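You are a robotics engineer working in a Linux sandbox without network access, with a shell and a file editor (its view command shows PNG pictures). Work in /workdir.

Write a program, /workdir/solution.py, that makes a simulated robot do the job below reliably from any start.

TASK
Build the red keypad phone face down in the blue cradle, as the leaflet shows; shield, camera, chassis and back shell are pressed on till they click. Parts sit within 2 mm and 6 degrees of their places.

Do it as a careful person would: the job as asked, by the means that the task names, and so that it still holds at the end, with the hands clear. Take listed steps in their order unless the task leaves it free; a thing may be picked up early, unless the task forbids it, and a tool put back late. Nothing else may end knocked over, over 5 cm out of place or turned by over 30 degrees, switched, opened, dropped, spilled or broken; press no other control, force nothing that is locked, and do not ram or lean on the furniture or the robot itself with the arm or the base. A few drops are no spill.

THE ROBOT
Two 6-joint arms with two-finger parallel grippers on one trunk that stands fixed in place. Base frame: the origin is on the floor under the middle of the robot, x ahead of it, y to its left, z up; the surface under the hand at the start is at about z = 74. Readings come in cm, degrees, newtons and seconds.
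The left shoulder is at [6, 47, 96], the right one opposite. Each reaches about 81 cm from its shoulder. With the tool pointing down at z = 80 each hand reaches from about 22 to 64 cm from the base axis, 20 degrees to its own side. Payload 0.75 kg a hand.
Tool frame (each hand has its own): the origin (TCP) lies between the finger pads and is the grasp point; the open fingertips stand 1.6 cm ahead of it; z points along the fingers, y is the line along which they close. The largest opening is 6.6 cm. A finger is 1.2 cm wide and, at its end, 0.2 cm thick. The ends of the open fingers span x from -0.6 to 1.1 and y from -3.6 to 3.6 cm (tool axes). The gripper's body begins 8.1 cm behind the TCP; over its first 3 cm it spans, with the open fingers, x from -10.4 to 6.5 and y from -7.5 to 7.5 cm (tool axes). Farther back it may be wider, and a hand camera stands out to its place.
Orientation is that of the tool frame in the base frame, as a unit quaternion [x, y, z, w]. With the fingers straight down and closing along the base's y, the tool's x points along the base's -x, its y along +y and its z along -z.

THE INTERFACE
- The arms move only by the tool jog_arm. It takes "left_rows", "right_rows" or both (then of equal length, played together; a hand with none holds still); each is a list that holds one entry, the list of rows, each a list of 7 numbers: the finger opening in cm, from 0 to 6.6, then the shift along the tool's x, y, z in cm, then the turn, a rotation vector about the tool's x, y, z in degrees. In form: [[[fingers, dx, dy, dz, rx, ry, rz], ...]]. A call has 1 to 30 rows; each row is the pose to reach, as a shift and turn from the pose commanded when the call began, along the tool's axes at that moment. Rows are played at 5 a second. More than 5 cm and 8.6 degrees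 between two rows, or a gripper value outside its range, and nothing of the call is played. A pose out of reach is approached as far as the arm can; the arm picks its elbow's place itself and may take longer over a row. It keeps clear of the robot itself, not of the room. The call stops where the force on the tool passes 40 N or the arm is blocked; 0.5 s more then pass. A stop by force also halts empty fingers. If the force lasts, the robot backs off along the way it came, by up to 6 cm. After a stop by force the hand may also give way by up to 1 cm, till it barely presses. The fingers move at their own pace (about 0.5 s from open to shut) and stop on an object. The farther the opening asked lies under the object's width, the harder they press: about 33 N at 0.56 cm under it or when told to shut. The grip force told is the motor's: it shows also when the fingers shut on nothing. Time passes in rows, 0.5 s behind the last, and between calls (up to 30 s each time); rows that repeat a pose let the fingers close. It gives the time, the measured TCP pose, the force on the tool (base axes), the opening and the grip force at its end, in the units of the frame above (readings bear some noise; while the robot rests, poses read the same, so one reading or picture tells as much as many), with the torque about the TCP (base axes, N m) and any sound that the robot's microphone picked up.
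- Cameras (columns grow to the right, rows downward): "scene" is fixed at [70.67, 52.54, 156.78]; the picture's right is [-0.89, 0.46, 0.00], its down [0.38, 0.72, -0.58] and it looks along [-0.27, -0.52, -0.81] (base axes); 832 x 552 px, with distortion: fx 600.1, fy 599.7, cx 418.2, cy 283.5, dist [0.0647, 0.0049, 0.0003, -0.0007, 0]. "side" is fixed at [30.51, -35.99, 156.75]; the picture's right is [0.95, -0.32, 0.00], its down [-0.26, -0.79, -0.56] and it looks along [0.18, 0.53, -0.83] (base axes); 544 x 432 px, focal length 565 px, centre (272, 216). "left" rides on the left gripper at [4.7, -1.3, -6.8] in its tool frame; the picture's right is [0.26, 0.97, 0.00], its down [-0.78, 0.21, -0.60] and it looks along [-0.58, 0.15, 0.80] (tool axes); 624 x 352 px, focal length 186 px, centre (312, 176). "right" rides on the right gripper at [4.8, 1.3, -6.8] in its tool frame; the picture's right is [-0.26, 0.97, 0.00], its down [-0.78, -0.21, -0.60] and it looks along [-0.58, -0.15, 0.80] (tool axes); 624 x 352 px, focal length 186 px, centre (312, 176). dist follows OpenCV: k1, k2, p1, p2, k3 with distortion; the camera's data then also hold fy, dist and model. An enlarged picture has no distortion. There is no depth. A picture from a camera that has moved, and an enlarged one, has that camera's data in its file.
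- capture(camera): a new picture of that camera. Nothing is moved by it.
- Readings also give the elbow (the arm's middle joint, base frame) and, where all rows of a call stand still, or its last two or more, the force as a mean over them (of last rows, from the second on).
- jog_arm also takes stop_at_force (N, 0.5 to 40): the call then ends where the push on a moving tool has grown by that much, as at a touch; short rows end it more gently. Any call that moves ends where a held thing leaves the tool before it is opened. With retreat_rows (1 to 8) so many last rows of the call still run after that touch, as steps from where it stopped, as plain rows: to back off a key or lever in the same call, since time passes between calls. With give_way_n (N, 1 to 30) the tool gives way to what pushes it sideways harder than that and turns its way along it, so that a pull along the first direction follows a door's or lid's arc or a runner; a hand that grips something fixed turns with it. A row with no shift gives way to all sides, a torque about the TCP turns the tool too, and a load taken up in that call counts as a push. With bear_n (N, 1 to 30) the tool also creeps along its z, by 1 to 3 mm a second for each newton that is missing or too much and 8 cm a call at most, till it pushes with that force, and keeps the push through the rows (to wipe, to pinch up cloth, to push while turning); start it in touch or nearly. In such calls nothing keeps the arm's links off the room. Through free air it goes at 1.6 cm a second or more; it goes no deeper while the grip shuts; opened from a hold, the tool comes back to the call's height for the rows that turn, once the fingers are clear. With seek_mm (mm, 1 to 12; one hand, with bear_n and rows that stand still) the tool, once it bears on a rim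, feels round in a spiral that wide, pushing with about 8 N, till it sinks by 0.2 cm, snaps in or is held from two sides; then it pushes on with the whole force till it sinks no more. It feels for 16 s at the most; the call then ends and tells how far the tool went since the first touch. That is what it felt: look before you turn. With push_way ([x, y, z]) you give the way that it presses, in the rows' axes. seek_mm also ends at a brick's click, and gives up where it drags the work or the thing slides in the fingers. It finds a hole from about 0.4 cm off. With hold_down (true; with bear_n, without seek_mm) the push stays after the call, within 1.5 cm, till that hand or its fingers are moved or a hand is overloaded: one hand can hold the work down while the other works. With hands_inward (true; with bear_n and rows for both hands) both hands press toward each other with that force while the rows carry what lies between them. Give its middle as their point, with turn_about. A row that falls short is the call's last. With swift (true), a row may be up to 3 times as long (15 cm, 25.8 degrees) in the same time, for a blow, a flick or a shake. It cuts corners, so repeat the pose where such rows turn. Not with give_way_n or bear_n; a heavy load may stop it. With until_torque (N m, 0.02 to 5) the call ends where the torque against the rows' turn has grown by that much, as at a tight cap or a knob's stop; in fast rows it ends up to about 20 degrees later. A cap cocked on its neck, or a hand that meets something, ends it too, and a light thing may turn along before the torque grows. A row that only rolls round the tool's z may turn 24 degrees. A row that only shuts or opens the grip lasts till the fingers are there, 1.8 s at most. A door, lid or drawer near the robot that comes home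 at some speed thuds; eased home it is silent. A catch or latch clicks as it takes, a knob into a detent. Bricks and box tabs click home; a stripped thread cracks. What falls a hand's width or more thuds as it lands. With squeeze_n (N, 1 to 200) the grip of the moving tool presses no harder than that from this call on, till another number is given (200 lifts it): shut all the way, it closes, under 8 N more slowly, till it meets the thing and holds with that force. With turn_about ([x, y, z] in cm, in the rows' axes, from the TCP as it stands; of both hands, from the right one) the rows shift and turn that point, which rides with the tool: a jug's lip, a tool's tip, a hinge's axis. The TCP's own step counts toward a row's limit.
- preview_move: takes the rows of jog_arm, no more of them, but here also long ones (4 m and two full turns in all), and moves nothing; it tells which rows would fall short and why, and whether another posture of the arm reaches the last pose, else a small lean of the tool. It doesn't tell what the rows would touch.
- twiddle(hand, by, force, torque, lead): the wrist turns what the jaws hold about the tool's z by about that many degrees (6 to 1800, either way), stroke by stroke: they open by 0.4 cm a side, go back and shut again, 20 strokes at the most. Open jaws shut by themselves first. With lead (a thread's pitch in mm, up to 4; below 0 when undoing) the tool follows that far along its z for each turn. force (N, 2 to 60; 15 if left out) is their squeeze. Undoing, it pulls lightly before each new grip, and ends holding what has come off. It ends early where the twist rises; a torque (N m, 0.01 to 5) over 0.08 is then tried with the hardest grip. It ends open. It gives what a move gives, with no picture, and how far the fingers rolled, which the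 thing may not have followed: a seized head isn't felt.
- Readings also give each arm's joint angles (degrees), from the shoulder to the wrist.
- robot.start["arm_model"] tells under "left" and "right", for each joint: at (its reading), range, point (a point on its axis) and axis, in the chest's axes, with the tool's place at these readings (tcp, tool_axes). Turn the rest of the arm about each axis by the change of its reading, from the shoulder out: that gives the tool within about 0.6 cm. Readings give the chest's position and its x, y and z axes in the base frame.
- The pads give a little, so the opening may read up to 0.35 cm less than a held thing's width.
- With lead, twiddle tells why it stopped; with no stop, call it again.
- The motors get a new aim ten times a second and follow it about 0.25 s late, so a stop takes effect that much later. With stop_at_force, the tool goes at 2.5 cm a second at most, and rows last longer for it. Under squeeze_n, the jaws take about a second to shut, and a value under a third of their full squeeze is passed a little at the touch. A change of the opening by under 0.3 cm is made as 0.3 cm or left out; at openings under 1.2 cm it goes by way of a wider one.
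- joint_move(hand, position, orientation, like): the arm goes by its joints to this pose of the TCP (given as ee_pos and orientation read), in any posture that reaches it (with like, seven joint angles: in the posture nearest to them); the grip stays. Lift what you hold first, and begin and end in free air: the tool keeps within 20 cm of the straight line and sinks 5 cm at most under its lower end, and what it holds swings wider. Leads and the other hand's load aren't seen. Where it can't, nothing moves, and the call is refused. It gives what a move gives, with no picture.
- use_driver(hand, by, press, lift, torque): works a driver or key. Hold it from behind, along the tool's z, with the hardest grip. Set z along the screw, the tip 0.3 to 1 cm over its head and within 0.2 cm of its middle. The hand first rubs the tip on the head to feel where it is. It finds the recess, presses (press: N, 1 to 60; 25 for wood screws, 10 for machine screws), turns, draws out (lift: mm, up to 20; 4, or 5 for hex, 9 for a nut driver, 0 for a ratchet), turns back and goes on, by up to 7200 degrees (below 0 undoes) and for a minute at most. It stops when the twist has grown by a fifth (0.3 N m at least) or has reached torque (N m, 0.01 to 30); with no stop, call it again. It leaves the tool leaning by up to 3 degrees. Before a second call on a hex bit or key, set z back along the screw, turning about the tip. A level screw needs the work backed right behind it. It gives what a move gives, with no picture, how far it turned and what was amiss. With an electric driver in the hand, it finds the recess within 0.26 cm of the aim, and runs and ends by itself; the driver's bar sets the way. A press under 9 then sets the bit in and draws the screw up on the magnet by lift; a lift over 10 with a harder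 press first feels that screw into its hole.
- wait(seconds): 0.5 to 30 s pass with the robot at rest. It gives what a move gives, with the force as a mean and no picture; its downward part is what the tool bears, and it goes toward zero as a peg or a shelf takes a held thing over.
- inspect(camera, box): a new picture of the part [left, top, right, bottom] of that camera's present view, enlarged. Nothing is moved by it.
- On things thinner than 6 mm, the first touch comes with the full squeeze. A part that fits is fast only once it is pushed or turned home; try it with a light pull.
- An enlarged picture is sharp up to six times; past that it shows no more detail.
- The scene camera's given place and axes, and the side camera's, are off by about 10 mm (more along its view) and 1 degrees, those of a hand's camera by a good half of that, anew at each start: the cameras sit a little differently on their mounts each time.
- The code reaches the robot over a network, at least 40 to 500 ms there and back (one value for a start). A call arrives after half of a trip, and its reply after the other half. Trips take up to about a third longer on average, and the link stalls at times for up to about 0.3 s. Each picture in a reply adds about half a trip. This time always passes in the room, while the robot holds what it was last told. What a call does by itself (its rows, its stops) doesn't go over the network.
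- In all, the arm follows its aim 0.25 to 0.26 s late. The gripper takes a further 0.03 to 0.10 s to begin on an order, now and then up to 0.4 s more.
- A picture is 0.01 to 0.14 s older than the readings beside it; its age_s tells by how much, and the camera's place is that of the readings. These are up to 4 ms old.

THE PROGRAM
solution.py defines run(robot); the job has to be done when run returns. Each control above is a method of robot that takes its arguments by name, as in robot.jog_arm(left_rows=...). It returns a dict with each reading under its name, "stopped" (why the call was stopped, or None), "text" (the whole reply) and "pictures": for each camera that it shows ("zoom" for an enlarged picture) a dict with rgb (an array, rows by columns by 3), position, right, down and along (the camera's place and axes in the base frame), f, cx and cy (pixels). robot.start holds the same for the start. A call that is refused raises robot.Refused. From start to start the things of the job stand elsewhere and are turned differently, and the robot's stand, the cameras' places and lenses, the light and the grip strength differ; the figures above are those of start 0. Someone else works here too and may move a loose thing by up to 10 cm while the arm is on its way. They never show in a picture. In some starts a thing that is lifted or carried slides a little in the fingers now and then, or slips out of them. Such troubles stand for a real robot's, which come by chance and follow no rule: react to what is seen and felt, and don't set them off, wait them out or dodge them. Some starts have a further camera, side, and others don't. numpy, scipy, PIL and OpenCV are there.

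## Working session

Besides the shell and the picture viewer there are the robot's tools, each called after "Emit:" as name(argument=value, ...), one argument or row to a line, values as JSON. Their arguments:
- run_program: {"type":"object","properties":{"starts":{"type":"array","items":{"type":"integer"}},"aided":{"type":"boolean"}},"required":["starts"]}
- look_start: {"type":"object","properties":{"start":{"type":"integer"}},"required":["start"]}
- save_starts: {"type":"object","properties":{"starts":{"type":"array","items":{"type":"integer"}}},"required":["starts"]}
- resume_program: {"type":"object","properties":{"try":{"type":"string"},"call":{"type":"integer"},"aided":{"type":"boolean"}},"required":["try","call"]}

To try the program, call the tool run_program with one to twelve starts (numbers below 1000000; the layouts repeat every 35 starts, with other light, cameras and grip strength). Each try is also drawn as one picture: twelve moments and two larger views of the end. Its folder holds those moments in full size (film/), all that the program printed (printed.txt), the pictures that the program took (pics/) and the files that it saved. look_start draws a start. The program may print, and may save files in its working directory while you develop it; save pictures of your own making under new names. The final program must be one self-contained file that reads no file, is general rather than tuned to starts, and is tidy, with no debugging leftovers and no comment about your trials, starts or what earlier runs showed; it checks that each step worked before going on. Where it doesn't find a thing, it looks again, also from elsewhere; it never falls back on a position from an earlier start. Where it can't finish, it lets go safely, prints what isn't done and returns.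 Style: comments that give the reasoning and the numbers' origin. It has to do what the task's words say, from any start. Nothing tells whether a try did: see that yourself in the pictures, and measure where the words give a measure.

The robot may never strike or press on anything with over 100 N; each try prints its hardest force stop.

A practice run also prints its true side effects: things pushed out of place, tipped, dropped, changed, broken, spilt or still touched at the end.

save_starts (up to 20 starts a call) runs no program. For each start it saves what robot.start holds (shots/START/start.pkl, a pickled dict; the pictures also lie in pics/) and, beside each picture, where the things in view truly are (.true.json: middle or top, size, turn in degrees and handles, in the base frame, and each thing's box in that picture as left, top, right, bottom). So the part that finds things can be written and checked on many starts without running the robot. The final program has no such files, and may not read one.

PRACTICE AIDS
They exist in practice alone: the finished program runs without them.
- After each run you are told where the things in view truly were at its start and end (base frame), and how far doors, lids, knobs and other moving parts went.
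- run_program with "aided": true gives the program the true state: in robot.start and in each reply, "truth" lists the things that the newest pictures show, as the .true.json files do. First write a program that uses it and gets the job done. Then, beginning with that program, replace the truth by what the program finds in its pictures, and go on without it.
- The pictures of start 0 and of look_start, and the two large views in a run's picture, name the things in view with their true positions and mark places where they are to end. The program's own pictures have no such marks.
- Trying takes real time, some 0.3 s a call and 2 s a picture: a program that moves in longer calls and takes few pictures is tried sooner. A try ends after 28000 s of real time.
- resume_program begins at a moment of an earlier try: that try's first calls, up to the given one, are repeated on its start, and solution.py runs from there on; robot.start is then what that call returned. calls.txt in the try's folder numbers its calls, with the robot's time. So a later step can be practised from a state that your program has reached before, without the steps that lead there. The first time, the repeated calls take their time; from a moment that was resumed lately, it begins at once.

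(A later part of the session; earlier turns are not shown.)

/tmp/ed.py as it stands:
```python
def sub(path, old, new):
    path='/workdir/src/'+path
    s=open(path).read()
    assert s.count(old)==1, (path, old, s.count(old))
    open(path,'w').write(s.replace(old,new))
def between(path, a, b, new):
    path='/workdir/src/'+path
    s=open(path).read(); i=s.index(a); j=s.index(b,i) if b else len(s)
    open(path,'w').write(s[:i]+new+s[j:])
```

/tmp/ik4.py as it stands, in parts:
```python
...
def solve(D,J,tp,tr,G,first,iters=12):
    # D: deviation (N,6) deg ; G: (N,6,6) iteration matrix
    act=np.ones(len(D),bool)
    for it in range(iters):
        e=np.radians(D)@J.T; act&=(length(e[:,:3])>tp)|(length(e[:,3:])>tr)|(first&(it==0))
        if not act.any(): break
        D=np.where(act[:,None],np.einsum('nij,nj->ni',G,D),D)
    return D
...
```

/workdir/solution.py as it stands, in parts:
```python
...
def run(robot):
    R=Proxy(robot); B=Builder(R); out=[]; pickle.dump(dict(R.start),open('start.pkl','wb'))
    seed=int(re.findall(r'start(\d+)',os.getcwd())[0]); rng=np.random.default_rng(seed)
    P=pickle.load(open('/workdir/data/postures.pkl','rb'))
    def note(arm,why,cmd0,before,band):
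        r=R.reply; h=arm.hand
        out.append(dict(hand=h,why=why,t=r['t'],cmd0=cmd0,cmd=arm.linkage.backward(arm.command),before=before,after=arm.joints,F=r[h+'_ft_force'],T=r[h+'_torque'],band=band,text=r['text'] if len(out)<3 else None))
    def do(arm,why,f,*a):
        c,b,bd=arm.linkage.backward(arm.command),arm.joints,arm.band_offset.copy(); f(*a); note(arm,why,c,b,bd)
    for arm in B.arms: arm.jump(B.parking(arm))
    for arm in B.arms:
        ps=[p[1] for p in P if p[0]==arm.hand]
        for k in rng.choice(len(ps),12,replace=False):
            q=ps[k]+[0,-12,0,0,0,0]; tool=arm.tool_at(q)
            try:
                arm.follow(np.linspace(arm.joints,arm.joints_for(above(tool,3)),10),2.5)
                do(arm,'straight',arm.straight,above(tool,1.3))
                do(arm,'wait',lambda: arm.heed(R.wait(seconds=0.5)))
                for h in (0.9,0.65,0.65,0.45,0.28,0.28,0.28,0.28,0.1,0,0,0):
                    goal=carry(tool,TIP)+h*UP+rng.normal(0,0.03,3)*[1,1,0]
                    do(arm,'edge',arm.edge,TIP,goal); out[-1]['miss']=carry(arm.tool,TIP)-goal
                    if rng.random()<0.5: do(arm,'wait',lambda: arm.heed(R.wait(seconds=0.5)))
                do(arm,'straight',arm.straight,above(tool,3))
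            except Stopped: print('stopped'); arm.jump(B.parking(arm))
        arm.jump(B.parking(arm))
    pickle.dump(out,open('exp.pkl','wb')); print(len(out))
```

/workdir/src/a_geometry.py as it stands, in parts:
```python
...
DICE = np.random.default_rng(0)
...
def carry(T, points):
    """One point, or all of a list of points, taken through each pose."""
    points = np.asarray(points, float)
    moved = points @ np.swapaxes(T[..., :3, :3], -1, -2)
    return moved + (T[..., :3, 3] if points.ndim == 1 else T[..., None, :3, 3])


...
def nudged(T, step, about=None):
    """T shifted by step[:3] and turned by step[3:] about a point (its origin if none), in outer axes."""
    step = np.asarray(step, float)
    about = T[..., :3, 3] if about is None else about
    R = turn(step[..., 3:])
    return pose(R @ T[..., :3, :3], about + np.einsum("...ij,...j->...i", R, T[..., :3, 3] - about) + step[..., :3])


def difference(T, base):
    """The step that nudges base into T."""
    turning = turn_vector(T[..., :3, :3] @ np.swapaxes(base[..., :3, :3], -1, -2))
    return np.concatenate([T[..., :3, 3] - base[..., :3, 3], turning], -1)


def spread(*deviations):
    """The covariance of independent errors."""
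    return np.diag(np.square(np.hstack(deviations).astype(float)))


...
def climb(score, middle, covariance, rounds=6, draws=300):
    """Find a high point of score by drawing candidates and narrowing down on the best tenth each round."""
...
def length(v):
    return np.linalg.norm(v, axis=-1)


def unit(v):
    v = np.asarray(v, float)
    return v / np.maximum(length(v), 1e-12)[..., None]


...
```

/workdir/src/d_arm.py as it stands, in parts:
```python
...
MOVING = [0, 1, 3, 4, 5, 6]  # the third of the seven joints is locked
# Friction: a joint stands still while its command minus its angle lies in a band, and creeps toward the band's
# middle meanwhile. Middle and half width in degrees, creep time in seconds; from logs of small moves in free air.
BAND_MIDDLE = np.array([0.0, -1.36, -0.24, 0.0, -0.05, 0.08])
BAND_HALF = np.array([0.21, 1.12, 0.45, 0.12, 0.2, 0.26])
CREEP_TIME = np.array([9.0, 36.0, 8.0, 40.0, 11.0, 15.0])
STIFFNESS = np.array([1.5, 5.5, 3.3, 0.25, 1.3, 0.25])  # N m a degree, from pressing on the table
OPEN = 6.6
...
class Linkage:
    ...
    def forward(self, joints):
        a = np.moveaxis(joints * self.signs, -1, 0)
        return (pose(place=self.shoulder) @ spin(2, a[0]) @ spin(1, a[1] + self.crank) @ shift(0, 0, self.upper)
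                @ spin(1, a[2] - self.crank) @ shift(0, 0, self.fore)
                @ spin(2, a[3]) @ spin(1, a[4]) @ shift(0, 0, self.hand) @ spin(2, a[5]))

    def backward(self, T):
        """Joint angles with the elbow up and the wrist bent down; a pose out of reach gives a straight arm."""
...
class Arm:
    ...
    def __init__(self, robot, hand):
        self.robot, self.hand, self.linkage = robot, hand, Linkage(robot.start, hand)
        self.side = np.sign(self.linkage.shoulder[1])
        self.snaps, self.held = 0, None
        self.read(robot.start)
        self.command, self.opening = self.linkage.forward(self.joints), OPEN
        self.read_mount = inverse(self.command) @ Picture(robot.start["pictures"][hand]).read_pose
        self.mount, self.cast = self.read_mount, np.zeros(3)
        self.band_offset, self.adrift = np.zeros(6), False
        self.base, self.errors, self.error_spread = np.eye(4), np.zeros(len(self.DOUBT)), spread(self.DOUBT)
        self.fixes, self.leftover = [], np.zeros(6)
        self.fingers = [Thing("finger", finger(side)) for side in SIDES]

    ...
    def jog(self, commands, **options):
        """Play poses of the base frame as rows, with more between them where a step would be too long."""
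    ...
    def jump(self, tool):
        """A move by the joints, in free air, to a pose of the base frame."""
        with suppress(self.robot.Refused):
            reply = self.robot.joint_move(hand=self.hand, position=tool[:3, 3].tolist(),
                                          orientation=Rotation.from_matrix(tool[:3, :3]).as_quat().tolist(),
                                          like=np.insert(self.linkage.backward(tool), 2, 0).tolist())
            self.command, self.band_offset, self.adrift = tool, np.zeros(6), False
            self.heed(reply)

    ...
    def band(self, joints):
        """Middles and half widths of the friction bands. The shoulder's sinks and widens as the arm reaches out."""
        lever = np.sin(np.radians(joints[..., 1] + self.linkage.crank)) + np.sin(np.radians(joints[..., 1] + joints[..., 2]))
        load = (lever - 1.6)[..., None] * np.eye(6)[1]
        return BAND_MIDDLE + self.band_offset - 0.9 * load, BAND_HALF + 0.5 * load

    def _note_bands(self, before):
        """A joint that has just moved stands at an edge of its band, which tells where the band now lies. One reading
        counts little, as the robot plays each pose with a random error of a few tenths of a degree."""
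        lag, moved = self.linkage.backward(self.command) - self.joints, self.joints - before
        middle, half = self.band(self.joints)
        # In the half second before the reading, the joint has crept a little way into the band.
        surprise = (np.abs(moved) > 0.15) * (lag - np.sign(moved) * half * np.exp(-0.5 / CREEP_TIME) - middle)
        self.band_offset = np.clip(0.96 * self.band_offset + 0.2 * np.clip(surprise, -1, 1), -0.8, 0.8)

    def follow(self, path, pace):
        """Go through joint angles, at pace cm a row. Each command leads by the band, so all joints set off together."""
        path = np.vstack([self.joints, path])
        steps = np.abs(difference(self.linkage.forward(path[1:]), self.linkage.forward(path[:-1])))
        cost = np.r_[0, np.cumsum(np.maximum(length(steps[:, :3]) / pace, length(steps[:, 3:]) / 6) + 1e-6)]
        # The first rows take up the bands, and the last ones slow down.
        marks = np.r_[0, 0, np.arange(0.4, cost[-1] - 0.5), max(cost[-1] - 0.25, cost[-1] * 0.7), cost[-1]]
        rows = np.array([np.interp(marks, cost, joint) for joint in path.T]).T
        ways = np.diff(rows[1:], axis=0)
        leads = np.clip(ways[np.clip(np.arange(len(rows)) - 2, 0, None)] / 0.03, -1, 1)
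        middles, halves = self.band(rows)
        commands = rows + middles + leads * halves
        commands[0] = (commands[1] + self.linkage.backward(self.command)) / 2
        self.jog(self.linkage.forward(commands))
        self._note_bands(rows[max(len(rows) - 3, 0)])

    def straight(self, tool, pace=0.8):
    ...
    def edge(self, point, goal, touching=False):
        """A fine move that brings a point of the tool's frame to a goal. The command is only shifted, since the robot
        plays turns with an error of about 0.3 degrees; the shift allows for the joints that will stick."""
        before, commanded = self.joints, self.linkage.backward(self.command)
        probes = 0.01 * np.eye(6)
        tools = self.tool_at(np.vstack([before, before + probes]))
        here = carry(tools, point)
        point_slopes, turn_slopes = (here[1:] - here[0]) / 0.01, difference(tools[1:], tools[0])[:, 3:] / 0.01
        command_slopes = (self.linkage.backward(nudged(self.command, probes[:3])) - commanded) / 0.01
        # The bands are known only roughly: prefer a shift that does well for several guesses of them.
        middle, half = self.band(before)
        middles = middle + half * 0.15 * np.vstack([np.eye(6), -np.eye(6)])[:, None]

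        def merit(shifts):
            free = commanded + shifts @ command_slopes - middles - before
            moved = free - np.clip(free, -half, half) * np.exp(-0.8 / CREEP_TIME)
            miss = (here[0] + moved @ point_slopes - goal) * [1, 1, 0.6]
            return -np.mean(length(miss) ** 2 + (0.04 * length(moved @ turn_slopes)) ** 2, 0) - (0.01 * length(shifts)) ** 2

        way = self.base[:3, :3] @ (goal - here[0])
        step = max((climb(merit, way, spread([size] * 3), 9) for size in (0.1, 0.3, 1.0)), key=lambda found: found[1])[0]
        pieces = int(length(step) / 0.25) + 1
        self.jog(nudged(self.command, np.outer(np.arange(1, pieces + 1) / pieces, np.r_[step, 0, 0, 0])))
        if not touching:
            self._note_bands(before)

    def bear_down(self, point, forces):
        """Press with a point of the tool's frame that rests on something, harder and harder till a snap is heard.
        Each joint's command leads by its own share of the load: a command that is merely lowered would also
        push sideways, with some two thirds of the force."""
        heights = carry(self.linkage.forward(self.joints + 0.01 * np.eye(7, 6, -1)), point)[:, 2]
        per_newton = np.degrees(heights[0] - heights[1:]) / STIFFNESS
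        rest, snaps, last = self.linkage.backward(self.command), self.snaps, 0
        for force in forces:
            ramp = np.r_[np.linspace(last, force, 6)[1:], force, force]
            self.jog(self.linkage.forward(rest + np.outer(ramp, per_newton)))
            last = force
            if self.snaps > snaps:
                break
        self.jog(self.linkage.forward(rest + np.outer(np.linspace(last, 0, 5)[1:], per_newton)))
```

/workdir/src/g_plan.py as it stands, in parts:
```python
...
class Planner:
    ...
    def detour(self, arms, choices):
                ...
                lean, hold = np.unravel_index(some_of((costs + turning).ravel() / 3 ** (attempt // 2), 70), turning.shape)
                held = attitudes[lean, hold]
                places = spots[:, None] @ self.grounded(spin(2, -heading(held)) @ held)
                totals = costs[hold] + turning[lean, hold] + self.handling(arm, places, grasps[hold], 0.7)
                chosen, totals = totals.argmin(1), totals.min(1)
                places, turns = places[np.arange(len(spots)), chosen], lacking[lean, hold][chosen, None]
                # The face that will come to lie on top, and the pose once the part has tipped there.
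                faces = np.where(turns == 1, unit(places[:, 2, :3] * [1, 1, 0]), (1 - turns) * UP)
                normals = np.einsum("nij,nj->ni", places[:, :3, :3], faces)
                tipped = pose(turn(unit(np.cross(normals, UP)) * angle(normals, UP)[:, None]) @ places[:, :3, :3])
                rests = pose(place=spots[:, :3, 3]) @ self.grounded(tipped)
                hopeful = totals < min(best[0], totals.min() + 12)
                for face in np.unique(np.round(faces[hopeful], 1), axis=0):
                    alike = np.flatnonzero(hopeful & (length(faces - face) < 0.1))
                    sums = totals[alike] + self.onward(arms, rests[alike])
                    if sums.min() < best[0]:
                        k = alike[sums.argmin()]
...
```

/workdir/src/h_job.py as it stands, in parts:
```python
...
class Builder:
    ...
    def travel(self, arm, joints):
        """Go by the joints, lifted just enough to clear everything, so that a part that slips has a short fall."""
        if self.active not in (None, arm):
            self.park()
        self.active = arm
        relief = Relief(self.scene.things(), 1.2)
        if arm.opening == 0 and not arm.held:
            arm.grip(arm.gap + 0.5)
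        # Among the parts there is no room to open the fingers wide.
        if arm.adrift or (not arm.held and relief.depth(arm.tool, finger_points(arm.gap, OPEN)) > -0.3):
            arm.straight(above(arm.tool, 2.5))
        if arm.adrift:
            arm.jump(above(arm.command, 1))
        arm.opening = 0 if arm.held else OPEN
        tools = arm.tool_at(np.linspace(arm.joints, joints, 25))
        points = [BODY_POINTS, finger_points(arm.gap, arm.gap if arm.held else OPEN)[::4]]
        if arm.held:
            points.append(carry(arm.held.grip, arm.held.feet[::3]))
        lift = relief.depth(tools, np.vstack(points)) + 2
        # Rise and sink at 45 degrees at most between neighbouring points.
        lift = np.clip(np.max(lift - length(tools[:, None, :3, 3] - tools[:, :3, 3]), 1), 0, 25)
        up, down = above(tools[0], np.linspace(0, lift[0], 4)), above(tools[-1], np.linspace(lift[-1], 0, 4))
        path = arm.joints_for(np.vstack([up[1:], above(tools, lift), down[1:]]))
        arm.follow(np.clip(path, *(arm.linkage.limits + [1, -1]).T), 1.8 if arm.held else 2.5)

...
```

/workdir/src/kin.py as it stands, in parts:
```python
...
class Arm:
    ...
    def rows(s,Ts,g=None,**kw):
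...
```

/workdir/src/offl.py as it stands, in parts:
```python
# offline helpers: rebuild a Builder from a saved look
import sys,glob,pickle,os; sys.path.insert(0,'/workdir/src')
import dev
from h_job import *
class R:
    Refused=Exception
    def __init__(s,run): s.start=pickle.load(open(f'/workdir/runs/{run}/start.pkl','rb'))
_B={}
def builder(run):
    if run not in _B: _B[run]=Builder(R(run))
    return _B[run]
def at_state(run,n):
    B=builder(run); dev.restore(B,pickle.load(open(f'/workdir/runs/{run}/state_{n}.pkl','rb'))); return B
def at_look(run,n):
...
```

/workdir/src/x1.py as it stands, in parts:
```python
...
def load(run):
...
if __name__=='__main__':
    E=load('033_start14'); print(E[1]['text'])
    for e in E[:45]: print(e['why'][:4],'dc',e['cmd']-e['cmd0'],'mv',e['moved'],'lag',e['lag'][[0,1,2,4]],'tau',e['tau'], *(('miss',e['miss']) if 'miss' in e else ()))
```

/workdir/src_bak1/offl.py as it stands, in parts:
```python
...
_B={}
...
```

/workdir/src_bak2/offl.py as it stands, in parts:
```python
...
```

```bash
cd /workdir; cat > src/x2.py <<'EOF'
from x1 import *
from scipy.optimize import least_squares
for run in ('033_start14','033_start33','033_start1'):
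  A=load(run)
  for hand in ('left','right'):
    E=[e for e in A if e['hand']==hand]
    L=E[0]['arm'].linkage
    Js=[]
    for e in E:
        tools=L.forward(e['after']+0.01*np.eye(7,6,-1)); J=difference(tools[1:],tools[0])/0.01
        Js.append(np.c_[np.degrees(J[:,:3])/100,J[:,3:]])
    Js=np.array(Js); lag=np.array([e['lag']-(e['arm'].band(e['after'])[0]-e['arm'].band_offset) for e in E]); W=np.array([np.r_[e['F'],e['T']] for e in E])
    def pred(p):
        tau=-p[:6]*(lag-p[6:12]); s=np.r_[1,1,1,[np.exp(p[12])]*3]
        M=Js*s
        return np.einsum('nij,nj->ni',np.linalg.solve(np.swapaxes(M,1,2)@M+np.exp(p[13])*np.eye(6),np.swapaxes(M,1,2)),tau)*s
    sc=np.r_[1,1,1,.05,.05,.05]
    r=least_squares(lambda p:((pred(p)-W)/sc).ravel(),np.r_[STIFFNESS,np.zeros(6),-2,-4],loss='soft_l1')
    print(run,hand,'K',r.x[:6],'c',r.x[6:12],np.exp(r.x[12:]).round(4),'res',(pred(r.x)-W).std(0),'raw',W.std(0))
    mv=np.array([e['moved'] for e in E]); ed=np.array([e['why']!='wait' for e in E])
    print('   edges +',[round(float(np.median(lag[ed&(mv[:,j]>0.2),j])),2) for j in range(6)],'-',[round(float(np.median(lag[ed&(mv[:,j]<-0.2),j])),2) for j in range(6)],'sd',[round(float(np.std(lag[ed&(mv[:,j]>0.2),j])),2) for j in range(6)])
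    ms=np.array([e['miss'] for e in E if 'miss' in e]); print('   lateral miss pct',np.percentile(length(ms[:,:2]),[25,50,75,90,97]),'z',np.percentile(ms[:,2],[3,25,50,75,97]))
EOF
./py src/x2.py 2>&1 | sed -E 's/ +/ /g'
```

```text
033_start14 left K [ 0.75 -0. 2.08 3.79 -0. 55.7 ] c [ -0.12 65151.44 0.68 -0.09 25322.83 -64.33] [0. 0.] res [2.53 2.47 1.11 0.08 0.08 0.03] raw [3.11 3.13 1.19 0.08 0.08 0.03]
 edges + [0.05, 1.29, -0.01, 0.22, 0.41, -0.0] - [-0.17, -1.09, -0.82, -0.04, -0.19, -0.28] sd [0.04, 0.29, 0.59, 0.21, 0.42, 0.18]
 lateral miss pct [0.04 0.07 0.11 0.16 0.18] z [-0.34 -0.1 -0.03 0.05 0.23]
033_start14 right K [1. 0.77 2.06 0.31 0.84 0.51] c [-0. 0.23 -0.24 0.22 0.17 -0.25] [0. 0.] res [2.8 3.2 1.09 0.06 0.06 0.04] raw [3.53 4.02 1.15 0.07 0.07 0.04]
 edges + [0.04, 1.06, 0.31, 0.12, 0.12, -0.06] - [-0.21, -1.04, -0.4, 0.01, -0.3, -0.3] sd [0.1, 0.93, 0.5, 0.2, 0.31, 0.32]
 lateral miss pct [0.05 0.09 0.12 0.15 0.18] z [-0.29 -0.08 0.02 0.13 0.51]
033_start33 left K [0.62 0.91 2.26 0.62 1.74 0.46] c [-0.03 0.34 -0.19 0.06 0.03 -0.18] [0. 0.] res [2.16 2.34 1.09 0.05 0.05 0.03] raw [2.82 2.9 1.1 0.06 0.06 0.04]
 edges + [0.09, 1.04, 0.2, 0.08, 0.15, 0.08] - [-0.09, -1.3, -0.46, -0.1, -0.22, -0.2] sd [0.07, 0.6, 0.58, 0.19, 0.38, 0.28]
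 lateral miss pct [0.06 0.09 0.12 0.15 0.19] z [-0.32 -0.07 0.01 0.09 0.22]
033_start33 right K [0.53 0.9 2.2 0.3 1.18 0.18] c [ 0.14 0.45 -0.21 -0.05 0.16 -0.01] [0. 0.] res [2.5 2.93 1.21 0.07 0.06 0.04] raw [3.13 3.6 1.22 0.08 0.07 0.04]
 edges + [0.21, 1.06, -0.01, -0.01, 0.17, 0.06] - [-0.09, -1.18, -0.49, -0.17, -0.18, -0.18] sd [0.09, 0.25, 0.42, 0.2, 0.3, 0.16]
 lateral miss pct [0.04 0.07 0.1 0.14 0.17] z [-0.41 -0.11 -0.01 0.07 0.24]
033_start1 left K [0.92 0.86 2.53 2.27 1.49 2.72] c [-0.46 -0.54 0.23 0.44 -1.01 -0.22] [0. 0.] res [2.53 2.49 1.34 0.06 0.06 0.04] raw [3.51 3.45 1.07 0.06 0.06 0.04]
 edges + [0.16, 0.99, 0.1, 0.17, 0.12, 0.08] - [-0.06, -1.07, -0.49, 0.0, -0.18, -0.19] sd [0.06, 0.31, 0.57, 0.37, 0.34, 0.3]
 lateral miss pct [0.05 0.08 0.11 0.14 0.18] z [-0.3 -0.11 -0. 0.08 0.18]
033_start1 right K [1.23 0.85 3.27 0.83 2.06 0.64] c [-0.05 0.14 -0.14 0.03 -0.07 -0.09] [0. 0.] res [2.36 2.51 1.17 0.05 0.05 0.03] raw [3.58 3.87 1.24 0.05 0.06 0.03]
 edges + [0.19, 1.06, 0.3, -0.02, 0.06, 0.13] - [-0.05, -1.27, -0.56, -0.11, -0.27, -0.18] sd [0.04, 0.96, 0.53, 0.16, 0.37, 0.18]
 lateral miss pct [0.04 0.07 0.1 0.13 0.16] z [-0.28 -0.06 0.02 0.14 0.38]
```

```bash
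cd /workdir; cat > src/x3.py <<'EOF'
from x1 import *
from plot import *
import inspect,plot
print(inspect.signature(plot.panel),inspect.signature(plot.grid))
for run in ('033_start14','033_start33','033_start1'):
  A=load(run)
  for hand in ('left','right'):
    E=[e for e in A if e['hand']==hand]
    tau=np.array([e['tau'] for e in E]); mv=np.array([e['moved'] for e in E]); ed=np.array([e['why']=='edge' for e in E]); lag=np.array([e['lag'] for e in E]); q=np.array([e['after'] for e in E])
    up,dn=ed&(mv[:,2]>0.25),ed&(mv[:,2]<-0.25)
    print(run,hand,'tau_e up',tau[up,2].mean().round(2),tau[up,2].std().round(2),'dn',tau[dn,2].mean().round(2),tau[dn,2].std().round(2),'| lag up',lag[up,2].mean().round(2),lag[up,2].std().round(2),'dn',lag[dn,2].mean().round(2),lag[dn,2].std().round(2))
A=load('033_start14')
for e in [e for e in A if e['hand']=='right'][:70]:
    print(e['why'][:4],f"q2={e['after'][2]:.0f}",'dc',(e['cmd']-e['cmd0'])[[1,2,4]],'mv',e['moved'][[1,2,4]],'lag',e['lag'][[1,2,4]],'tau',e['tau'][[1,2,4]],f"eps {-(e['tau'][2]-0.4)/2.4-(e['lag'][2]+0.24):.2f}")
EOF
./py src/x3.py 2>&1 | sed -E 's/ +/ /g'
```

```text
(curves, title='', W=420, H=300, dots=True) (ims, n, path=None)
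033_start14 left tau_e up -1.02 0.37 dn 1.66 0.32 | lag up -0.31 0.48 dn -1.2 0.62
033_start14 right tau_e up -1.0 0.79 dn 1.01 0.9 | lag up 0.06 0.47 dn -0.51 0.53
033_start33 left tau_e up -0.98 0.46 dn 1.21 0.59 | lag up -0.19 0.6 dn -0.73 0.48
033_start33 right tau_e up -0.97 0.54 dn 1.4 0.81 | lag up -0.3 0.43 dn -0.69 0.47
033_start1 left tau_e up -1.18 0.57 dn 1.25 0.5 | lag up -0.31 0.52 dn -0.78 0.4
033_start1 right tau_e up -1.35 0.7 dn 1.55 0.94 | lag up 0.07 0.46 dn -0.77 0.55
stra q2=35 dc [-3.32 5.61 -3.83] mv [-0.89 5.39 -3.8 ] lag [-2.75 -0.77 -0.05] tau [-0.71 -2.23 -2.22] eps 1.63
wait q2=35 dc [0. 0. 0.] mv [-0.02 -0.01 0.04] lag [-2.73 -0.76 -0.09] tau [-0.45 -1.79 -1.86] eps 1.43
edge q2=36 dc [ 0.18 0.87 -0.96] mv [-0.12 0.46 -0.83] lag [-2.42 -0.34 -0.22] tau [-0.29 -1.15 -1.16] eps 0.75
edge q2=37 dc [-0.2 0.68 -0.57] mv [ 0.34 0.69 -0.47] lag [-2.96 -0.36 -0.32] tau [-1.35 -2.4 -2.04] eps 1.28
wait q2=37 dc [0. 0. 0.] mv [-0.21 0.38 -0.32] lag [-2.75 -0.74 0.01] tau [-0.95 -2.15 -1.94] eps 1.56
edge q2=37 dc [ 0.47 -1.19 0.7 ] mv [-0.15 -0.41 0.25] lag [-2.13 -1.51 0.45] tau [1.91 1.43 0.56] eps 0.85
wait q2=36 dc [0. 0. 0.] mv [-0.03 -0.45 0.21] lag [-2.09 -1.07 0.23] tau [1.23 1.19 0.68] eps 0.50
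edge q2=36 dc [-0.16 1.52 -1.22] mv [ 0.07 0.27 -0.53] lag [-2.33 0.18 -0.46] tau [-0.93 -1.57 -1.29] eps 0.40
edge q2=37 dc [-0.14 0.33 -0.3 ] mv [-0.02 0.33 -0.22] lag [-2.45 0.18 -0.54] tau [ 0.2 0.06 -0.05] eps -0.28
edge q2=37 dc [-0.04 0.11 0.06] mv [0.04 0.09 0. ] lag [-2.53 0.2 -0.48] tau [-1.28 -1.98 -1.56] eps 0.55
wait q2=37 dc [0. 0. 0.] mv [-0.15 0.32 -0.27] lag [-2.38 -0.12 -0.21] tau [-0.47 -1.31 -1.24] eps 0.59
edge q2=38 dc [-0.14 0.22 -0.19] mv [ 0.07 0.36 -0.23] lag [-2.6 -0.26 -0.18] tau [-1.13 -2.36 -2.08] eps 1.17
edge q2=37 dc [ 0.53 -1.04 0.6 ] mv [-0.23 -0.55 0.24] lag [-1.84 -0.75 0.19] tau [0.96 1.32 0.96] eps 0.13
edge q2=38 dc [-0.65 1.66 -1.1 ] mv [ 0.25 0.82 -0.63] lag [-2.73 0.1 -0.28] tau [-0.67 -1.8 -1.67] eps 0.58
wait q2=38 dc [0. 0. 0.] mv [-0.12 0.28 -0.18] lag [-2.61 -0.19 -0.1 ] tau [-0.29 -1.68 -1.74] eps 0.82
edge q2=38 dc [ 0.54 -0.83 0.39] mv [-0.04 0.03 0.05] lag [-2.03 -1.04 0.24] tau [1.16 0.74 0.21] eps 0.66
edge q2=38 dc [-0.07 0.12 -0.15] mv [-0.05 -0.28 -0.04] lag [-2.05 -0.64 0.13] tau [ 0.32 0.08 -0.1 ] eps 0.54
edge q2=38 dc [-0.26 1.01 -0.6 ] mv [ 0.02 0.2 -0.16] lag [-2.33 0.16 -0.31] tau [-0.52 -1.6 -1.52] eps 0.43
stra q2=30 dc [ 3.27 -9.17 7.54] mv [ 1.04 -7.68 7.07] lag [-0.1 -1.33 0.16] tau [1.16 2.05 1.94] eps 0.40
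stra q2=78 dc [ 3.43 1.43 -2.53] mv [ 1.18 1.22 -2.33] lag [-0.16 0.14 -0.32] tau [-1.09 -0.89 -0.14] eps 0.16
wait q2=78 dc [0. 0. 0.] mv [-0.01 0.11 -0.1 ] lag [-0.15 0.03 -0.21] tau [-0.44 -0.44 -0.06] eps 0.08
edge q2=78 dc [ 0.45 -0.26 -0.22] mv [ 0.44 0.04 -0.14] lag [-0.14 -0.28 -0.29] tau [-0.41 0.27 0.48] eps 0.10
edge q2=78 dc [-0. 0.77 -0.71] mv [ 0.09 0.48 -0.79] lag [-0.23 0.01 -0.21] tau [-0.18 -0.34 -0.11] eps 0.06
edge q2=78 dc [-0.09 -0.34 0.37] mv [ 0.1 -0.07 0.09] lag [-0.42 -0.26 0.07] tau [-0.54 -0.42 -0.09] eps 0.36
wait q2=78 dc [0. 0. 0.] mv [-0.01 0.08 -0.07] lag [-0.4 -0.34 0.14] tau [-0.25 -0.16 -0.01] eps 0.33
edge q2=78 dc [ 0.65 -1.04 0.44] mv [ 0.41 -0.52 0.22] lag [-0.17 -0.86 0.35] tau [0.17 1.45 0.96] eps 0.18
wait q2=78 dc [0. 0. 0.] mv [ 0.03 -0.08 0.05] lag [-0.2 -0.79 0.31] tau [0.57 1.75 1.04] eps -0.02
edge q2=78 dc [-0.43 1.14 -0.7 ] mv [ 0.04 0.11 -0.14] lag [-0.67 0.24 -0.24] tau [-0.62 -0.97 -0.4 ] eps 0.09
edge q2=78 dc [-0.27 -0.05 0.26] mv [-0.03 0.35 0.02] lag [-0.9 -0.16 -0.01] tau [-0.75 -1.1 -0.44] eps 0.54
edge q2=78 dc [ 0.81 -1. 0.26] mv [ 0.02 -0.2 -0.04] lag [-0.12 -0.96 0.29] tau [0.33 1.65 1.09] eps 0.20
edge q2=78 dc [-0.54 0.89 -0.42] mv [ 0.03 -0.06 0.01] lag [-0.68 -0.01 -0.14] tau [-0.57 -0.44 0.01] eps 0.12
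edge q2=78 dc [ 0.23 0.38 -0.54] mv [ 0.02 0.23 -0.45] lag [-0.47 0.13 -0.23] tau [-0.38 -0.32 -0.01] eps -0.07
edge q2=78 dc [-0.05 0.21 -0.22] mv [ 0.02 0.24 -0.27] lag [-0.55 0.11 -0.18] tau [-0.87 -1.04 -0.32] eps 0.25
edge q2=78 dc [-0.3 -0.09 0.41] mv [ 0.04 -0.01 0.06] lag [-0.89 0.02 0.18] tau [ 0.11 -0.32 -0.38] eps 0.04
wait q2=78 dc [0. 0. 0.] mv [ 0.03 -0.03 0.12] lag [-0.92 0.06 0.06] tau [-0.22 -0.06 -0.02] eps -0.11
edge q2=78 dc [ 0.55 -0.09 -0.43] mv [ 0.02 -0.02 0. ] lag [-0.38 -0.01 -0.38] tau [-0.39 0.12 0.32] eps -0.11
stra q2=76 dc [-4.45 -2.75 4.48] mv [-1.73 -2.64 4.57] lag [-3.1 -0.13 -0.47] tau [ 1.21 0.72 -0.04] eps -0.24
stra q2=39 dc [ 0.08 3.99 -2.72] mv [ 0.35 2.8 -2.45] lag [-0.53 0.08 -0.4 ] tau [-0.19 -0.38 -0.3 ] eps 0.00
wait q2=39 dc [0. 0. 0.] mv [ 0.13 -0.12 0.05] lag [-0.67 0.2 -0.44] tau [-0.86 -0.7 -0.28] eps 0.02
edge q2=39 dc [-0.24 -0.02 0.08] mv [-0.1 0.24 -0.18] lag [-0.81 -0.06 -0.18] tau [-0.48 -0.48 -0.25] eps 0.19
wait q2=39 dc [0. 0. 0.] mv [ 0.2 -0.36 0.33] lag [-1.01 0.3 -0.51] tau [-0.73 -0.57 -0.23] eps -0.14
edge q2=39 dc [ 0.24 0.24 -0.45] mv [-0.12 0.33 -0.38] lag [-0.65 0.21 -0.58] tau [-1.04 -0.62 -0.07] eps -0.03
wait q2=39 dc [0. 0. 0.] mv [ 0.06 -0.03 -0.03] lag [-0.71 0.24 -0.55] tau [-1.1 -0.88 -0.32] eps 0.06
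edge q2=39 dc [ 0.13 0.2 -0.29] mv [ 0.37 0.02 -0.07] lag [-0.95 0.42 -0.76] tau [-0.23 0.7 1.01] eps -0.78
wait q2=39 dc [0. 0. 0.] mv [ 0.03 -0.01 -0.02] lag [-0.97 0.43 -0.75] tau [0.3 1.1 1.2] eps -0.96
edge q2=39 dc [ 0.28 -0.41 0.35] mv [-0.03 0.1 -0.06] lag [-0.66 -0.07 -0.34] tau [-0.04 1.16 1.38] eps -0.48
edge q2=39 dc [-0.25 0.32 -0.32] mv [ 0.09 -0.15 0. ] lag [-1. 0.39 -0.66] tau [0.52 1.31 1.26] eps -1.01
wait q2=39 dc [0. 0. 0.] mv [ 0.06 -0.11 0.04] lag [-1.05 0.5 -0.7 ] tau [0.5 1.28 1.21] eps -1.10
edge q2=39 dc [ 0.2 -0.26 0.32] mv [0.08 0.04 0.1 ] lag [-0.94 0.19 -0.48] tau [-0.61 -0.84 -0.65] eps 0.08
wait q2=40 dc [0. 0. 0.] mv [-0.08 0.26 -0.18] lag [-0.85 -0.06 -0.29] tau [-0.51 -0.67 -0.45] eps 0.27
edge q2=40 dc [-0.05 -0.97 0.63] mv [-0.09 0.03 0.18] lag [-0.82 -1.06 0.16] tau [1.2 2.06 1.64] eps 0.13
edge q2=39 dc [ 0.16 0.81 -0.63] mv [ 0.17 -0.37 0.07] lag [-0.83 0.11 -0.54] tau [-0.93 -0.9 -0.49] eps 0.19
wait q2=39 dc [0. 0. 0.] mv [-0.04 0.19 -0.16] lag [-0.79 -0.08 -0.38] tau [-1.2 -1.06 -0.49] eps 0.45
edge q2=40 dc [-0.38 0.6 -0.4 ] mv [ 0.07 0.28 -0.33] lag [-1.23 0.23 -0.45] tau [-0.45 -0.61 -0.41] eps -0.05
edge q2=40 dc [ 0.32 -0.65 0.31] mv [-0.07 0.16 -0.12] lag [-0.85 -0.58 -0.02] tau [0.53 1.04 0.86] eps 0.07
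edge q2=39 dc [ 0.13 -0.21 0.09] mv [ 0.17 -0.35 0.29] lag [-0.89 -0.44 -0.22] tau [-0.27 0.58 0.8 ] eps 0.13
edge q2=40 dc [ 0.11 -0.29 0.21] mv [-0.12 0.24 -0.25] lag [-0.66 -0.97 0.24] tau [0.7 1.28 1.02] eps 0.37
wait q2=40 dc [0. 0. 0.] mv [ 0.03 -0.06 0.03] lag [-0.7 -0.91 0.21] tau [0.34 0.89 0.82] eps 0.47
stra q2=36 dc [-3.42 -3.58 3.29] mv [-1.44 -3.59 3.26] lag [-2.67 -0.9 0.24] tau [-0.04 -1.21 -1.47] eps 1.32
stra q2=38 dc [ 1.23 4.46 -3.74] mv [ 0.44 4.5 -3.95] lag [-0.5 -0.2 -0.02] tau [-1.13 -1.02 -0.54] eps 0.55
wait q2=38 dc [0. 0. 0.] mv [ 0.15 -0.16 0.12] lag [-0.65 -0.04 -0.15] tau [-1.13 -0.93 -0.44] eps 0.35
edge q2=37 dc [ 0.46 -1.38 0.83] mv [ 0.29 -0.67 0.45] lag [-0.48 -0.75 0.23] tau [0.79 1.8 1.6 ] eps -0.08
wait q2=37 dc [0. 0. 0.] mv [ 0.22 -0.46 0.22] lag [-0.7 -0.29 0.01] tau [1.38 2.35 1.9 ] eps -0.76
edge q2=38 dc [-0.76 0.52 0.21] mv [-0.12 0.77 -0.19] lag [-1.34 -0.53 0.41] tau [-0.89 -1.4 -1.13] eps 1.04
wait q2=38 dc [0. 0. 0.] mv [ 0.1 -0.09 0.14] lag [-1.44 -0.44 0.27] tau [-0.19 -0.82 -0.85] eps 0.71
edge q2=38 dc [ 0.91 -0.91 0.15] mv [-0.17 0.32 -0.19] lag [-0.36 -1.67 0.61] tau [-0.65 -0.38 -0.04] eps 1.76
wait q2=38 dc [0. 0. 0.] mv [-0.02 0.09 -0.1 ] lag [-0.34 -1.77 0.71] tau [-0.64 -0.21 0.12] eps 1.78
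edge q2=38 dc [ 0.02 1.08 -1.2 ] mv [ 0.27 -0.48 -0.2 ] lag [-0.58 -0.21 -0.29] tau [0.11 0.29 0.33] eps 0.02
edge q2=38 dc [-0.44 0.34 0.24] mv [-0.19 0.43 -0.3 ] lag [-0.84 -0.31 0.25] tau [-0.67 -0.29 -0.02] eps 0.35
edge q2=38 dc [-0.68 0.3 0.24] mv [0.14 0.2 0.33] lag [-1.66 -0.2 0.17] tau [ 0.56 0.21 -0.11] eps 0.04
```

```bash
cd /workdir; cat > src/x4.py <<'EOF'
from x1 import *
from scipy.optimize import minimize
def prep():
    S=[]
    for run in ('033_start14','033_start33','033_start1'):
        A=load(run)
        for hand in ('left','right'):
            E=[e for e in A if e['hand']==hand]; arm=E[0]['arm']; L=arm.linkage; arm.band_offset=np.zeros(6); t0=0
            for e in E:
                q=e['before']; e['mid'],e['half']=arm.band(q)
                tools=L.forward(q+0.01*np.eye(7,6,-1)); p=carry(tools,TIP); e['J']=(p[1:]-p[0])/0.01
                C=L.forward(e['cmd']); w=C[:3,3]-L.hand*C[:3,2]-L.shoulder; e['v']=(L.backward(nudged(C,np.r_[0.01*unit(w),0,0,0]))-e['cmd'])/0.01
                e['shift']=length(C[:3,3]-L.forward(e['cmd0'])[:3,3]); e['dt']=min(e['t']-t0,3); t0=e['t']; e['rad']=unit(w)
                e['dr']=(C[:3,3]-L.forward(e['cmd0'])[:3,3])@e['rad']
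            S.append(E)
    return S
def g(free,half,dt,tau): return free-np.clip(free,-half,half)*np.exp(-dt/tau)
if __name__=='__main__':
    S=prep(); pickle.dump([[{k:v for k,v in e.items() if k!='arm'} for e in E] for E in S],open('/workdir/data/x4.pkl','wb'))
    errs=[];R=[]
    for E in S:
        for k,e in enumerate(E):
            if e['why']=='edge':
                err=e['moved']-g(e['cmd']-e['before']-e['mid']-e['band'],e['half'],0.8,CREEP_TIME); errs.append(np.r_[err@e['J'],err])
    errs=np.array(errs); print('A lateral rms',np.sqrt(np.mean(length(errs[:,:2])**2)),'z',errs[:,2].std(),'joint',errs[:,3:].std(0))
    # IK error in tool space where the elbow and wrist moved
    for E in S[:6]:
        X=[]
        for k,e in enumerate(E):
            if e['why']=='edge' and abs(e['moved'][2])>0.25:
                eps=np.sign(e['moved'][2])*e['half'][2]-(e['lag'][2]-e['mid'][2]); X.append((eps/e['v'][2],e['dr'],e['v'][2],e['shift']))
        X=np.array(X); print(len(X),'radial err mean sd',X[:,0].mean().round(3),X[:,0].std().round(3),'corr with dr',np.corrcoef(X[:,0],X[:,1])[0,1].round(2),'pct',np.percentile(X[:,0],[2,10,50,90,98]).round(3),'v',np.percentile(X[:,2],[10,50,90]),'shift',np.percentile(X[:,3],[10,50,90]))
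EOF
./py src/x4.py 2>&1 | sed -E 's/ +/ /g'
```

```text
A lateral rms 0.09536141059598288 z 0.16616223914345662 joint [0.06 0.12 0.34 0.14 0.24 0.15]
79 radial err mean sd -0.078 0.074 corr with dr 0.11 pct [-0.2 -0.17 -0.08 0.02 0.04] v [-8.18 -6.02 -3.13] shift [0.2 0.43 0.6 ]
75 radial err mean sd -0.017 0.07 corr with dr 0.04 pct [-0.16 -0.09 -0.01 0.07 0.12] v [-9.63 -8.05 -3.51] shift [0.21 0.47 0.71]
71 radial err mean sd -0.046 0.079 corr with dr 0.26 pct [-0.2 -0.15 -0.04 0.04 0.11] v [-9.74 -5.93 -2.78] shift [0.31 0.5 0.73]
75 radial err mean sd -0.049 0.075 corr with dr 0.13 pct [-0.18 -0.16 -0.05 0.03 0.11] v [-9.14 -6.45 -2.71] shift [0.28 0.47 0.69]
78 radial err mean sd -0.051 0.069 corr with dr 0.28 pct [-0.18 -0.13 -0.06 0.04 0.08] v [-8.68 -7.58 -3.18] shift [0.22 0.44 0.65]
64 radial err mean sd -0.031 0.077 corr with dr -0.25 pct [-0.18 -0.14 -0.03 0.06 0.12] v [-10.05 -7.42 -3.68] shift [0.24 0.48 0.65]
```

```bash
cd /workdir; cat > src/x5.py <<'EOF'
from x4 import *
import time
S=pickle.load(open('/workdir/data/x4.pkl','rb'))
n=min(len(E) for E in S)
def col(k): return np.array([[e[k] for e in E[:n]] for E in S])
D={k:col(k) for k in 'cmd cmd0 before after moved mid half J v shift dt tau why rad F dr'.split()}
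grid=np.linspace(-3,3,25)[:,None,None]; prior=np.exp(-0.5*grid**2)
P0=dict(dm=np.zeros(6),lh=np.zeros(6),lt=np.zeros(6),bias=[-0.04],rho=np.full(6,0.5),s0=[0.3],ls=np.log([.05,.15,.2,.15,.15,.15]),lr=[np.log(.07)],slow=np.full(6,0.1),fg=[0.0],lo=[np.log(0.04)],carry=np.zeros(6),f0=[0.3],fk=[2.4],rr=[0.5])
def unflat(x):
    o={};i=0
    for k,v in P0.items(): o[k]=x[i:i+len(v)]; i+=len(v)
    return o
x0=np.concatenate(list(P0.values()))
def run(x,full=False):
    p=unflat(x); m=len(S); X=np.zeros((m,6)); b=np.zeros((m,6)); out=[]; tau=CREEP_TIME*np.exp(p['lt']); last=np.zeros((m,6))
    for k in range(n):
        d={a:v[:,k] for a,v in D.items()}; half=d['half']*np.exp(p['lh']); mid=d['mid']+p['dm']-p['bias']*d['v']
        wait=(d['why']=='wait')[:,None]; st=(d['why']=='straight')[:,None]
        rho=np.where(wait,0.9,p['rho']*np.exp(-p['s0']*d['shift'][:,None]))*~st
        nom=d['cmd']-d['before']-mid+b; X=rho*X; sd=np.sqrt(np.exp(2*p['ls'])+np.exp(2*p['lr'])*d['v']**2)
        dt=np.where(wait,0.7,0.8)
        G=g(nom+X+sd*grid,half,dt,tau)+p['carry']*last; pred=(prior*G).sum(0)/prior.sum()
        w=prior*(np.exp(-0.5*((G-d['moved'])/(np.exp(p['lo'])+0.15*sd))**2)+1e-9); Xn=X+sd*(w*grid).sum(0)/w.sum(0)
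        # force reading
        lagnow=nom+Xn-d['moved']; seen=-(d['tau'][:,2]-p['f0'])/p['fk']
        Xn=Xn+p['fg']*((seen-lagnow[:,2])/d['v'][:,2])[:,None]*d['v']
        b=b+p['slow']*np.clip(Xn,-1,1)*~wait; X=Xn-p['slow']*np.clip(Xn,-1,1)*~wait; b*=0.98
        last=np.clip(lagnow,-half,half)
        err=np.einsum('nj,njk->nk',d['moved']-pred,d['J']); out.append(np.c_[err,d['moved']-pred][d['why']=='edge'])
    return np.vstack(out)
def report(x,name):
    e=run(x); print(name,'lateral rms',np.sqrt(np.mean(length(e[:,:2])**2)).round(4),'z',e[:,2].std().round(4),'joint',e[:,3:].std(0),flush=True)
if __name__=='__main__':
    from scipy.optimize import least_squares
    t=time.time(); report(x0,'init'); print(time.time()-t)
    for name,fixed in (('all',()),('noF',('fg','f0','fk')),('noF norho',('fg','f0','fk','rho','s0'))):
        xs=x0.copy(); 
        if 'rho' in fixed: unflat(xs)['rho'][:]=0
        free=np.concatenate([[k not in fixed]*len(v) for k,v in P0.items()])
        def res(y):
            x=xs.copy(); x[free]=y; e=run(x); return np.r_[(e*np.r_[1,1,.5,np.full(6,.1)]).ravel(),0.1*(y-xs[free])]
        r=least_squares(res,xs[free],max_nfev=12,diff_step=None); xs[free]=r.x; report(xs,name); print({k:v.round(2).tolist() for k,v in unflat(xs).items()})
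EOF
time ./py src/x5.py 2>&1 | sed -E 's/ +/ /g'
```

```text
init lateral rms 0.085 z 0.1423 joint [0.06 0.12 0.31 0.12 0.22 0.14]
0.028493642807006836
all lateral rms 0.0777 z 0.1354 joint [0.06 0.11 0.29 0.1 0.2 0.13]
{'dm': [-0.01, -0.26, -0.11, 0.06, -0.04, -0.07], 'lh': [-0.09, 0.17, 0.15, 0.1, 0.21, -0.09], 'lt': [0.01, -0.02, -0.35, -0.0, -0.02, -0.0], 'bias': [-0.02], 'rho': [1.11, 0.41, 0.66, 1.21, 0.72, 0.69], 's0': [0.58], 'ls': [-2.71, -1.71, -2.26, -2.25, -1.94, -1.71], 'lr': [-2.8], 'slow': [0.04, 0.17, 0.08, 0.03, 0.09, 0.48], 'fg': [0.44], 'lo': [-2.49], 'carry': [-0.01, 0.01, 0.06, 0.13, 0.07, 0.03], 'f0': [0.07], 'fk': [2.97], 'rr': [0.5]}
noF lateral rms 0.0784 z 0.1359 joint [0.06 0.11 0.3 0.1 0.21 0.12]
{'dm': [-0.01, -0.3, -0.03, 0.07, -0.07, -0.03], 'lh': [-0.07, 0.13, 0.18, 0.11, 0.21, -0.11], 'lt': [-0.31, -0.16, -0.55, 0.02, -0.11, -0.01], 'bias': [-0.03], 'rho': [1.08, 0.62, 0.69, 1.18, 0.74, 0.71], 's0': [0.69], 'ls': [-2.85, -1.75, -2.32, -2.16, -2.05, -1.77], 'lr': [-2.8], 'slow': [0.05, 0.11, 0.07, 0.05, 0.07, 0.47], 'fg': [0.0], 'lo': [-2.8], 'carry': [-0.01, -0.01, 0.04, 0.11, 0.06, 0.03], 'f0': [0.3], 'fk': [2.4], 'rr': [0.5]}
noF norho lateral rms 0.0811 z 0.1416 joint [0.06 0.11 0.3 0.11 0.21 0.13]
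{'dm': [-0.0, -0.22, 0.03, -0.05, -0.08, -0.03], 'lh': [-0.04, 0.14, 0.23, 0.58, 0.43, -0.11], 'lt': [-0.02, -0.54, -0.05, 0.02, -0.13, -0.01], 'bias': [-0.02], 'rho': [0.0, 0.0, 0.0, 0.0, 0.0, 0.0], 's0': [0.3], 'ls': [-2.52, -2.19, -1.34, -1.62, -1.16, -1.78], 'lr': [-2.7], 'slow': [0.21, 0.38, 0.34, 0.27, 0.31, 0.56], 'fg': [0.0], 'lo': [-3.74], 'carry': [-0.08, -0.02, 0.05, -0.35, 0.01, -0.02], 'f0': [0.3], 'fk': [2.4], 'rr': [0.5]}
real	0m38.378s
user	0m38.084s
sys	0m0.083s
```

```bash
cd /workdir; cp -r src src_bak3; ./py - <<'EOF'
from ed import *
f='d_arm.py'
sub(f,'''# Friction: a joint stands still while its command minus its angle lies in a band, and creeps toward the band's
# middle meanwhile. Middle and half width in degrees, creep time in seconds; from logs of small moves in free air.
BAND_MIDDLE = np.array([0.0, -1.36, -0.24, 0.0, -0.05, 0.08])
BAND_HALF = np.array([0.21, 1.12, 0.45, 0.12, 0.2, 0.26])
CREEP_TIME = np.array([9.0, 36.0, 8.0, 40.0, 11.0, 15.0])
''','''# Friction: a joint stands still while its command minus its angle lies in a band, but for a slow creep toward the
# band's middle. Middle and half width in degrees, and the share crept in one call; fitted to small moves in free air.
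BAND_MIDDLE = np.array([0.0, -1.55, -0.42, 0.05, -0.02, 0.05])
BAND_HALF = np.array([0.2, 1.22, 0.52, 0.13, 0.25, 0.23])
CREEP = np.array([0.11, 0.03, 0.15, 0.02, 0.08, 0.05])
# The robot plays each pose with a random error: so many degrees in each joint, and so many cm along the arm.
JITTER, REACH_JITTER = np.array([0.06, 0.17, 0.1, 0.12, 0.13, 0.17]), 0.06
''')
sub(f,"self.band_offset, self.adrift = np.zeros(6), False\n        self.base","self.band_offset, self.jitter, self.adrift = np.zeros(6), np.zeros(6), False\n        self.base")
sub(f,"self.command, self.band_offset, self.adrift = tool, np.zeros(6), False","self.command, self.adrift = tool, False")
between(f,"    def _note_bands(self, before):","    def follow(self","")
sub(f,"        self._note_bands(rows[max(len(rows) - 3, 0)])\n","        self.jitter = np.zeros(6)\n")
between(f,"        # The bands are known only roughly","    def bear_down",'''        middle, half = self.band(before)
        along = REACH_JITTER * unit(carry(self.command, [0, 0, -self.linkage.hand]) - self.linkage.shoulder) @ command_slopes
        draws = DICE.normal(size=(20, 1, 7)) @ np.vstack([np.diag(JITTER), along])
        draws = np.vstack([draws, -draws])

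        def slack(shifts):
            """Each joint's command, counted from the middle of its band. A small shift keeps most of the last error."""
            return commanded + shifts @ command_slopes - middle - before + 0.8 * np.exp(-length(shifts) / 1.5)[..., None] * self.jitter

        def motion(slacks):
            return slacks - np.clip(slacks, -half, half) * (1 - CREEP)

        def merit(shifts):
            moved = motion(slack(shifts) + draws)
            miss = (here[0] + moved @ point_slopes - goal) * [1, 1, 0.6]
            return -np.mean(length(miss) ** 2 + (0.04 * length(moved @ turn_slopes)) ** 2, 0) - (0.01 * length(shifts)) ** 2

        way = self.base[:3, :3] @ (goal - here[0])
        step = max((climb(merit, way, spread([size] * 3), 9) for size in (0.2, 0.8)), key=lambda found: found[1])[0]
        pieces = int(length(step) / 0.25) + 1
        self.jog(nudged(self.command, np.outer(np.arange(1, pieces + 1) / pieces, np.r_[step, 0, 0, 0])))
        if not touching:
            # How each joint has moved tells the error that it was played with; a little of that error is lasting.
            usual, grid = np.hypot(JITTER, along), np.linspace(-4, 4, 41)[:, None]
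            guesses = slack(step) + grid * usual
            odds = np.exp(-0.5 * grid ** 2) * (np.exp(-0.5 * ((motion(guesses) + before - self.joints) / (0.06 + 0.15 * usual)) ** 2) + 1e-9)
            error = np.sum(odds * guesses, 0) / odds.sum(0) - (self.linkage.backward(self.command) - middle - before)
            self.jitter, self.band_offset = 0.9 * error, 0.98 * self.band_offset - 0.1 * error

''')
EOF
grep -n "def climb" -A16 src/a_geometry.py; cat src/ed.py; grep -n "CREEP_TIME\|_note_bands" src/[a-h]_*.py src/dev.py; sed -i 's/rng.random()<0.5/False/; s/,12,replace/,14,replace/' solution.py
```

```text
93:def climb(score, middle, covariance, rounds=6, draws=300):
94-    """Find a high point of score by drawing candidates and narrowing down on the best tenth each round."""
95-    for _ in range(rounds):
96-        trials = DICE.multivariate_normal(middle, covariance, draws, method="eigh")
97-        trials[0] = middle
98-        values = score(trials)
99-        best = np.argsort(-values)[:draws // 10]
100-        middle = trials[best[:draws // 30]].mean(0)
101-        covariance = 0.1 * covariance + np.cov(trials[best].T)
102-    return trials[best[0]], values[best[0]]
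103-
104-
105-def length(v):
106-    return np.linalg.norm(v, axis=-1)
107-
108-
109-def unit(v):
def sub(path, old, new):
    path='/workdir/src/'+path
    s=open(path).read()
    assert s.count(old)==1, (path, old, s.count(old))
    open(path,'w').write(s.replace(old,new))
def between(path, a, b, new):
    path='/workdir/src/'+path
    s=open(path).read(); i=s.index(a); j=s.index(b,i) if b else len(s)
    open(path,'w').write(s[:i]+new+s[j:])
```

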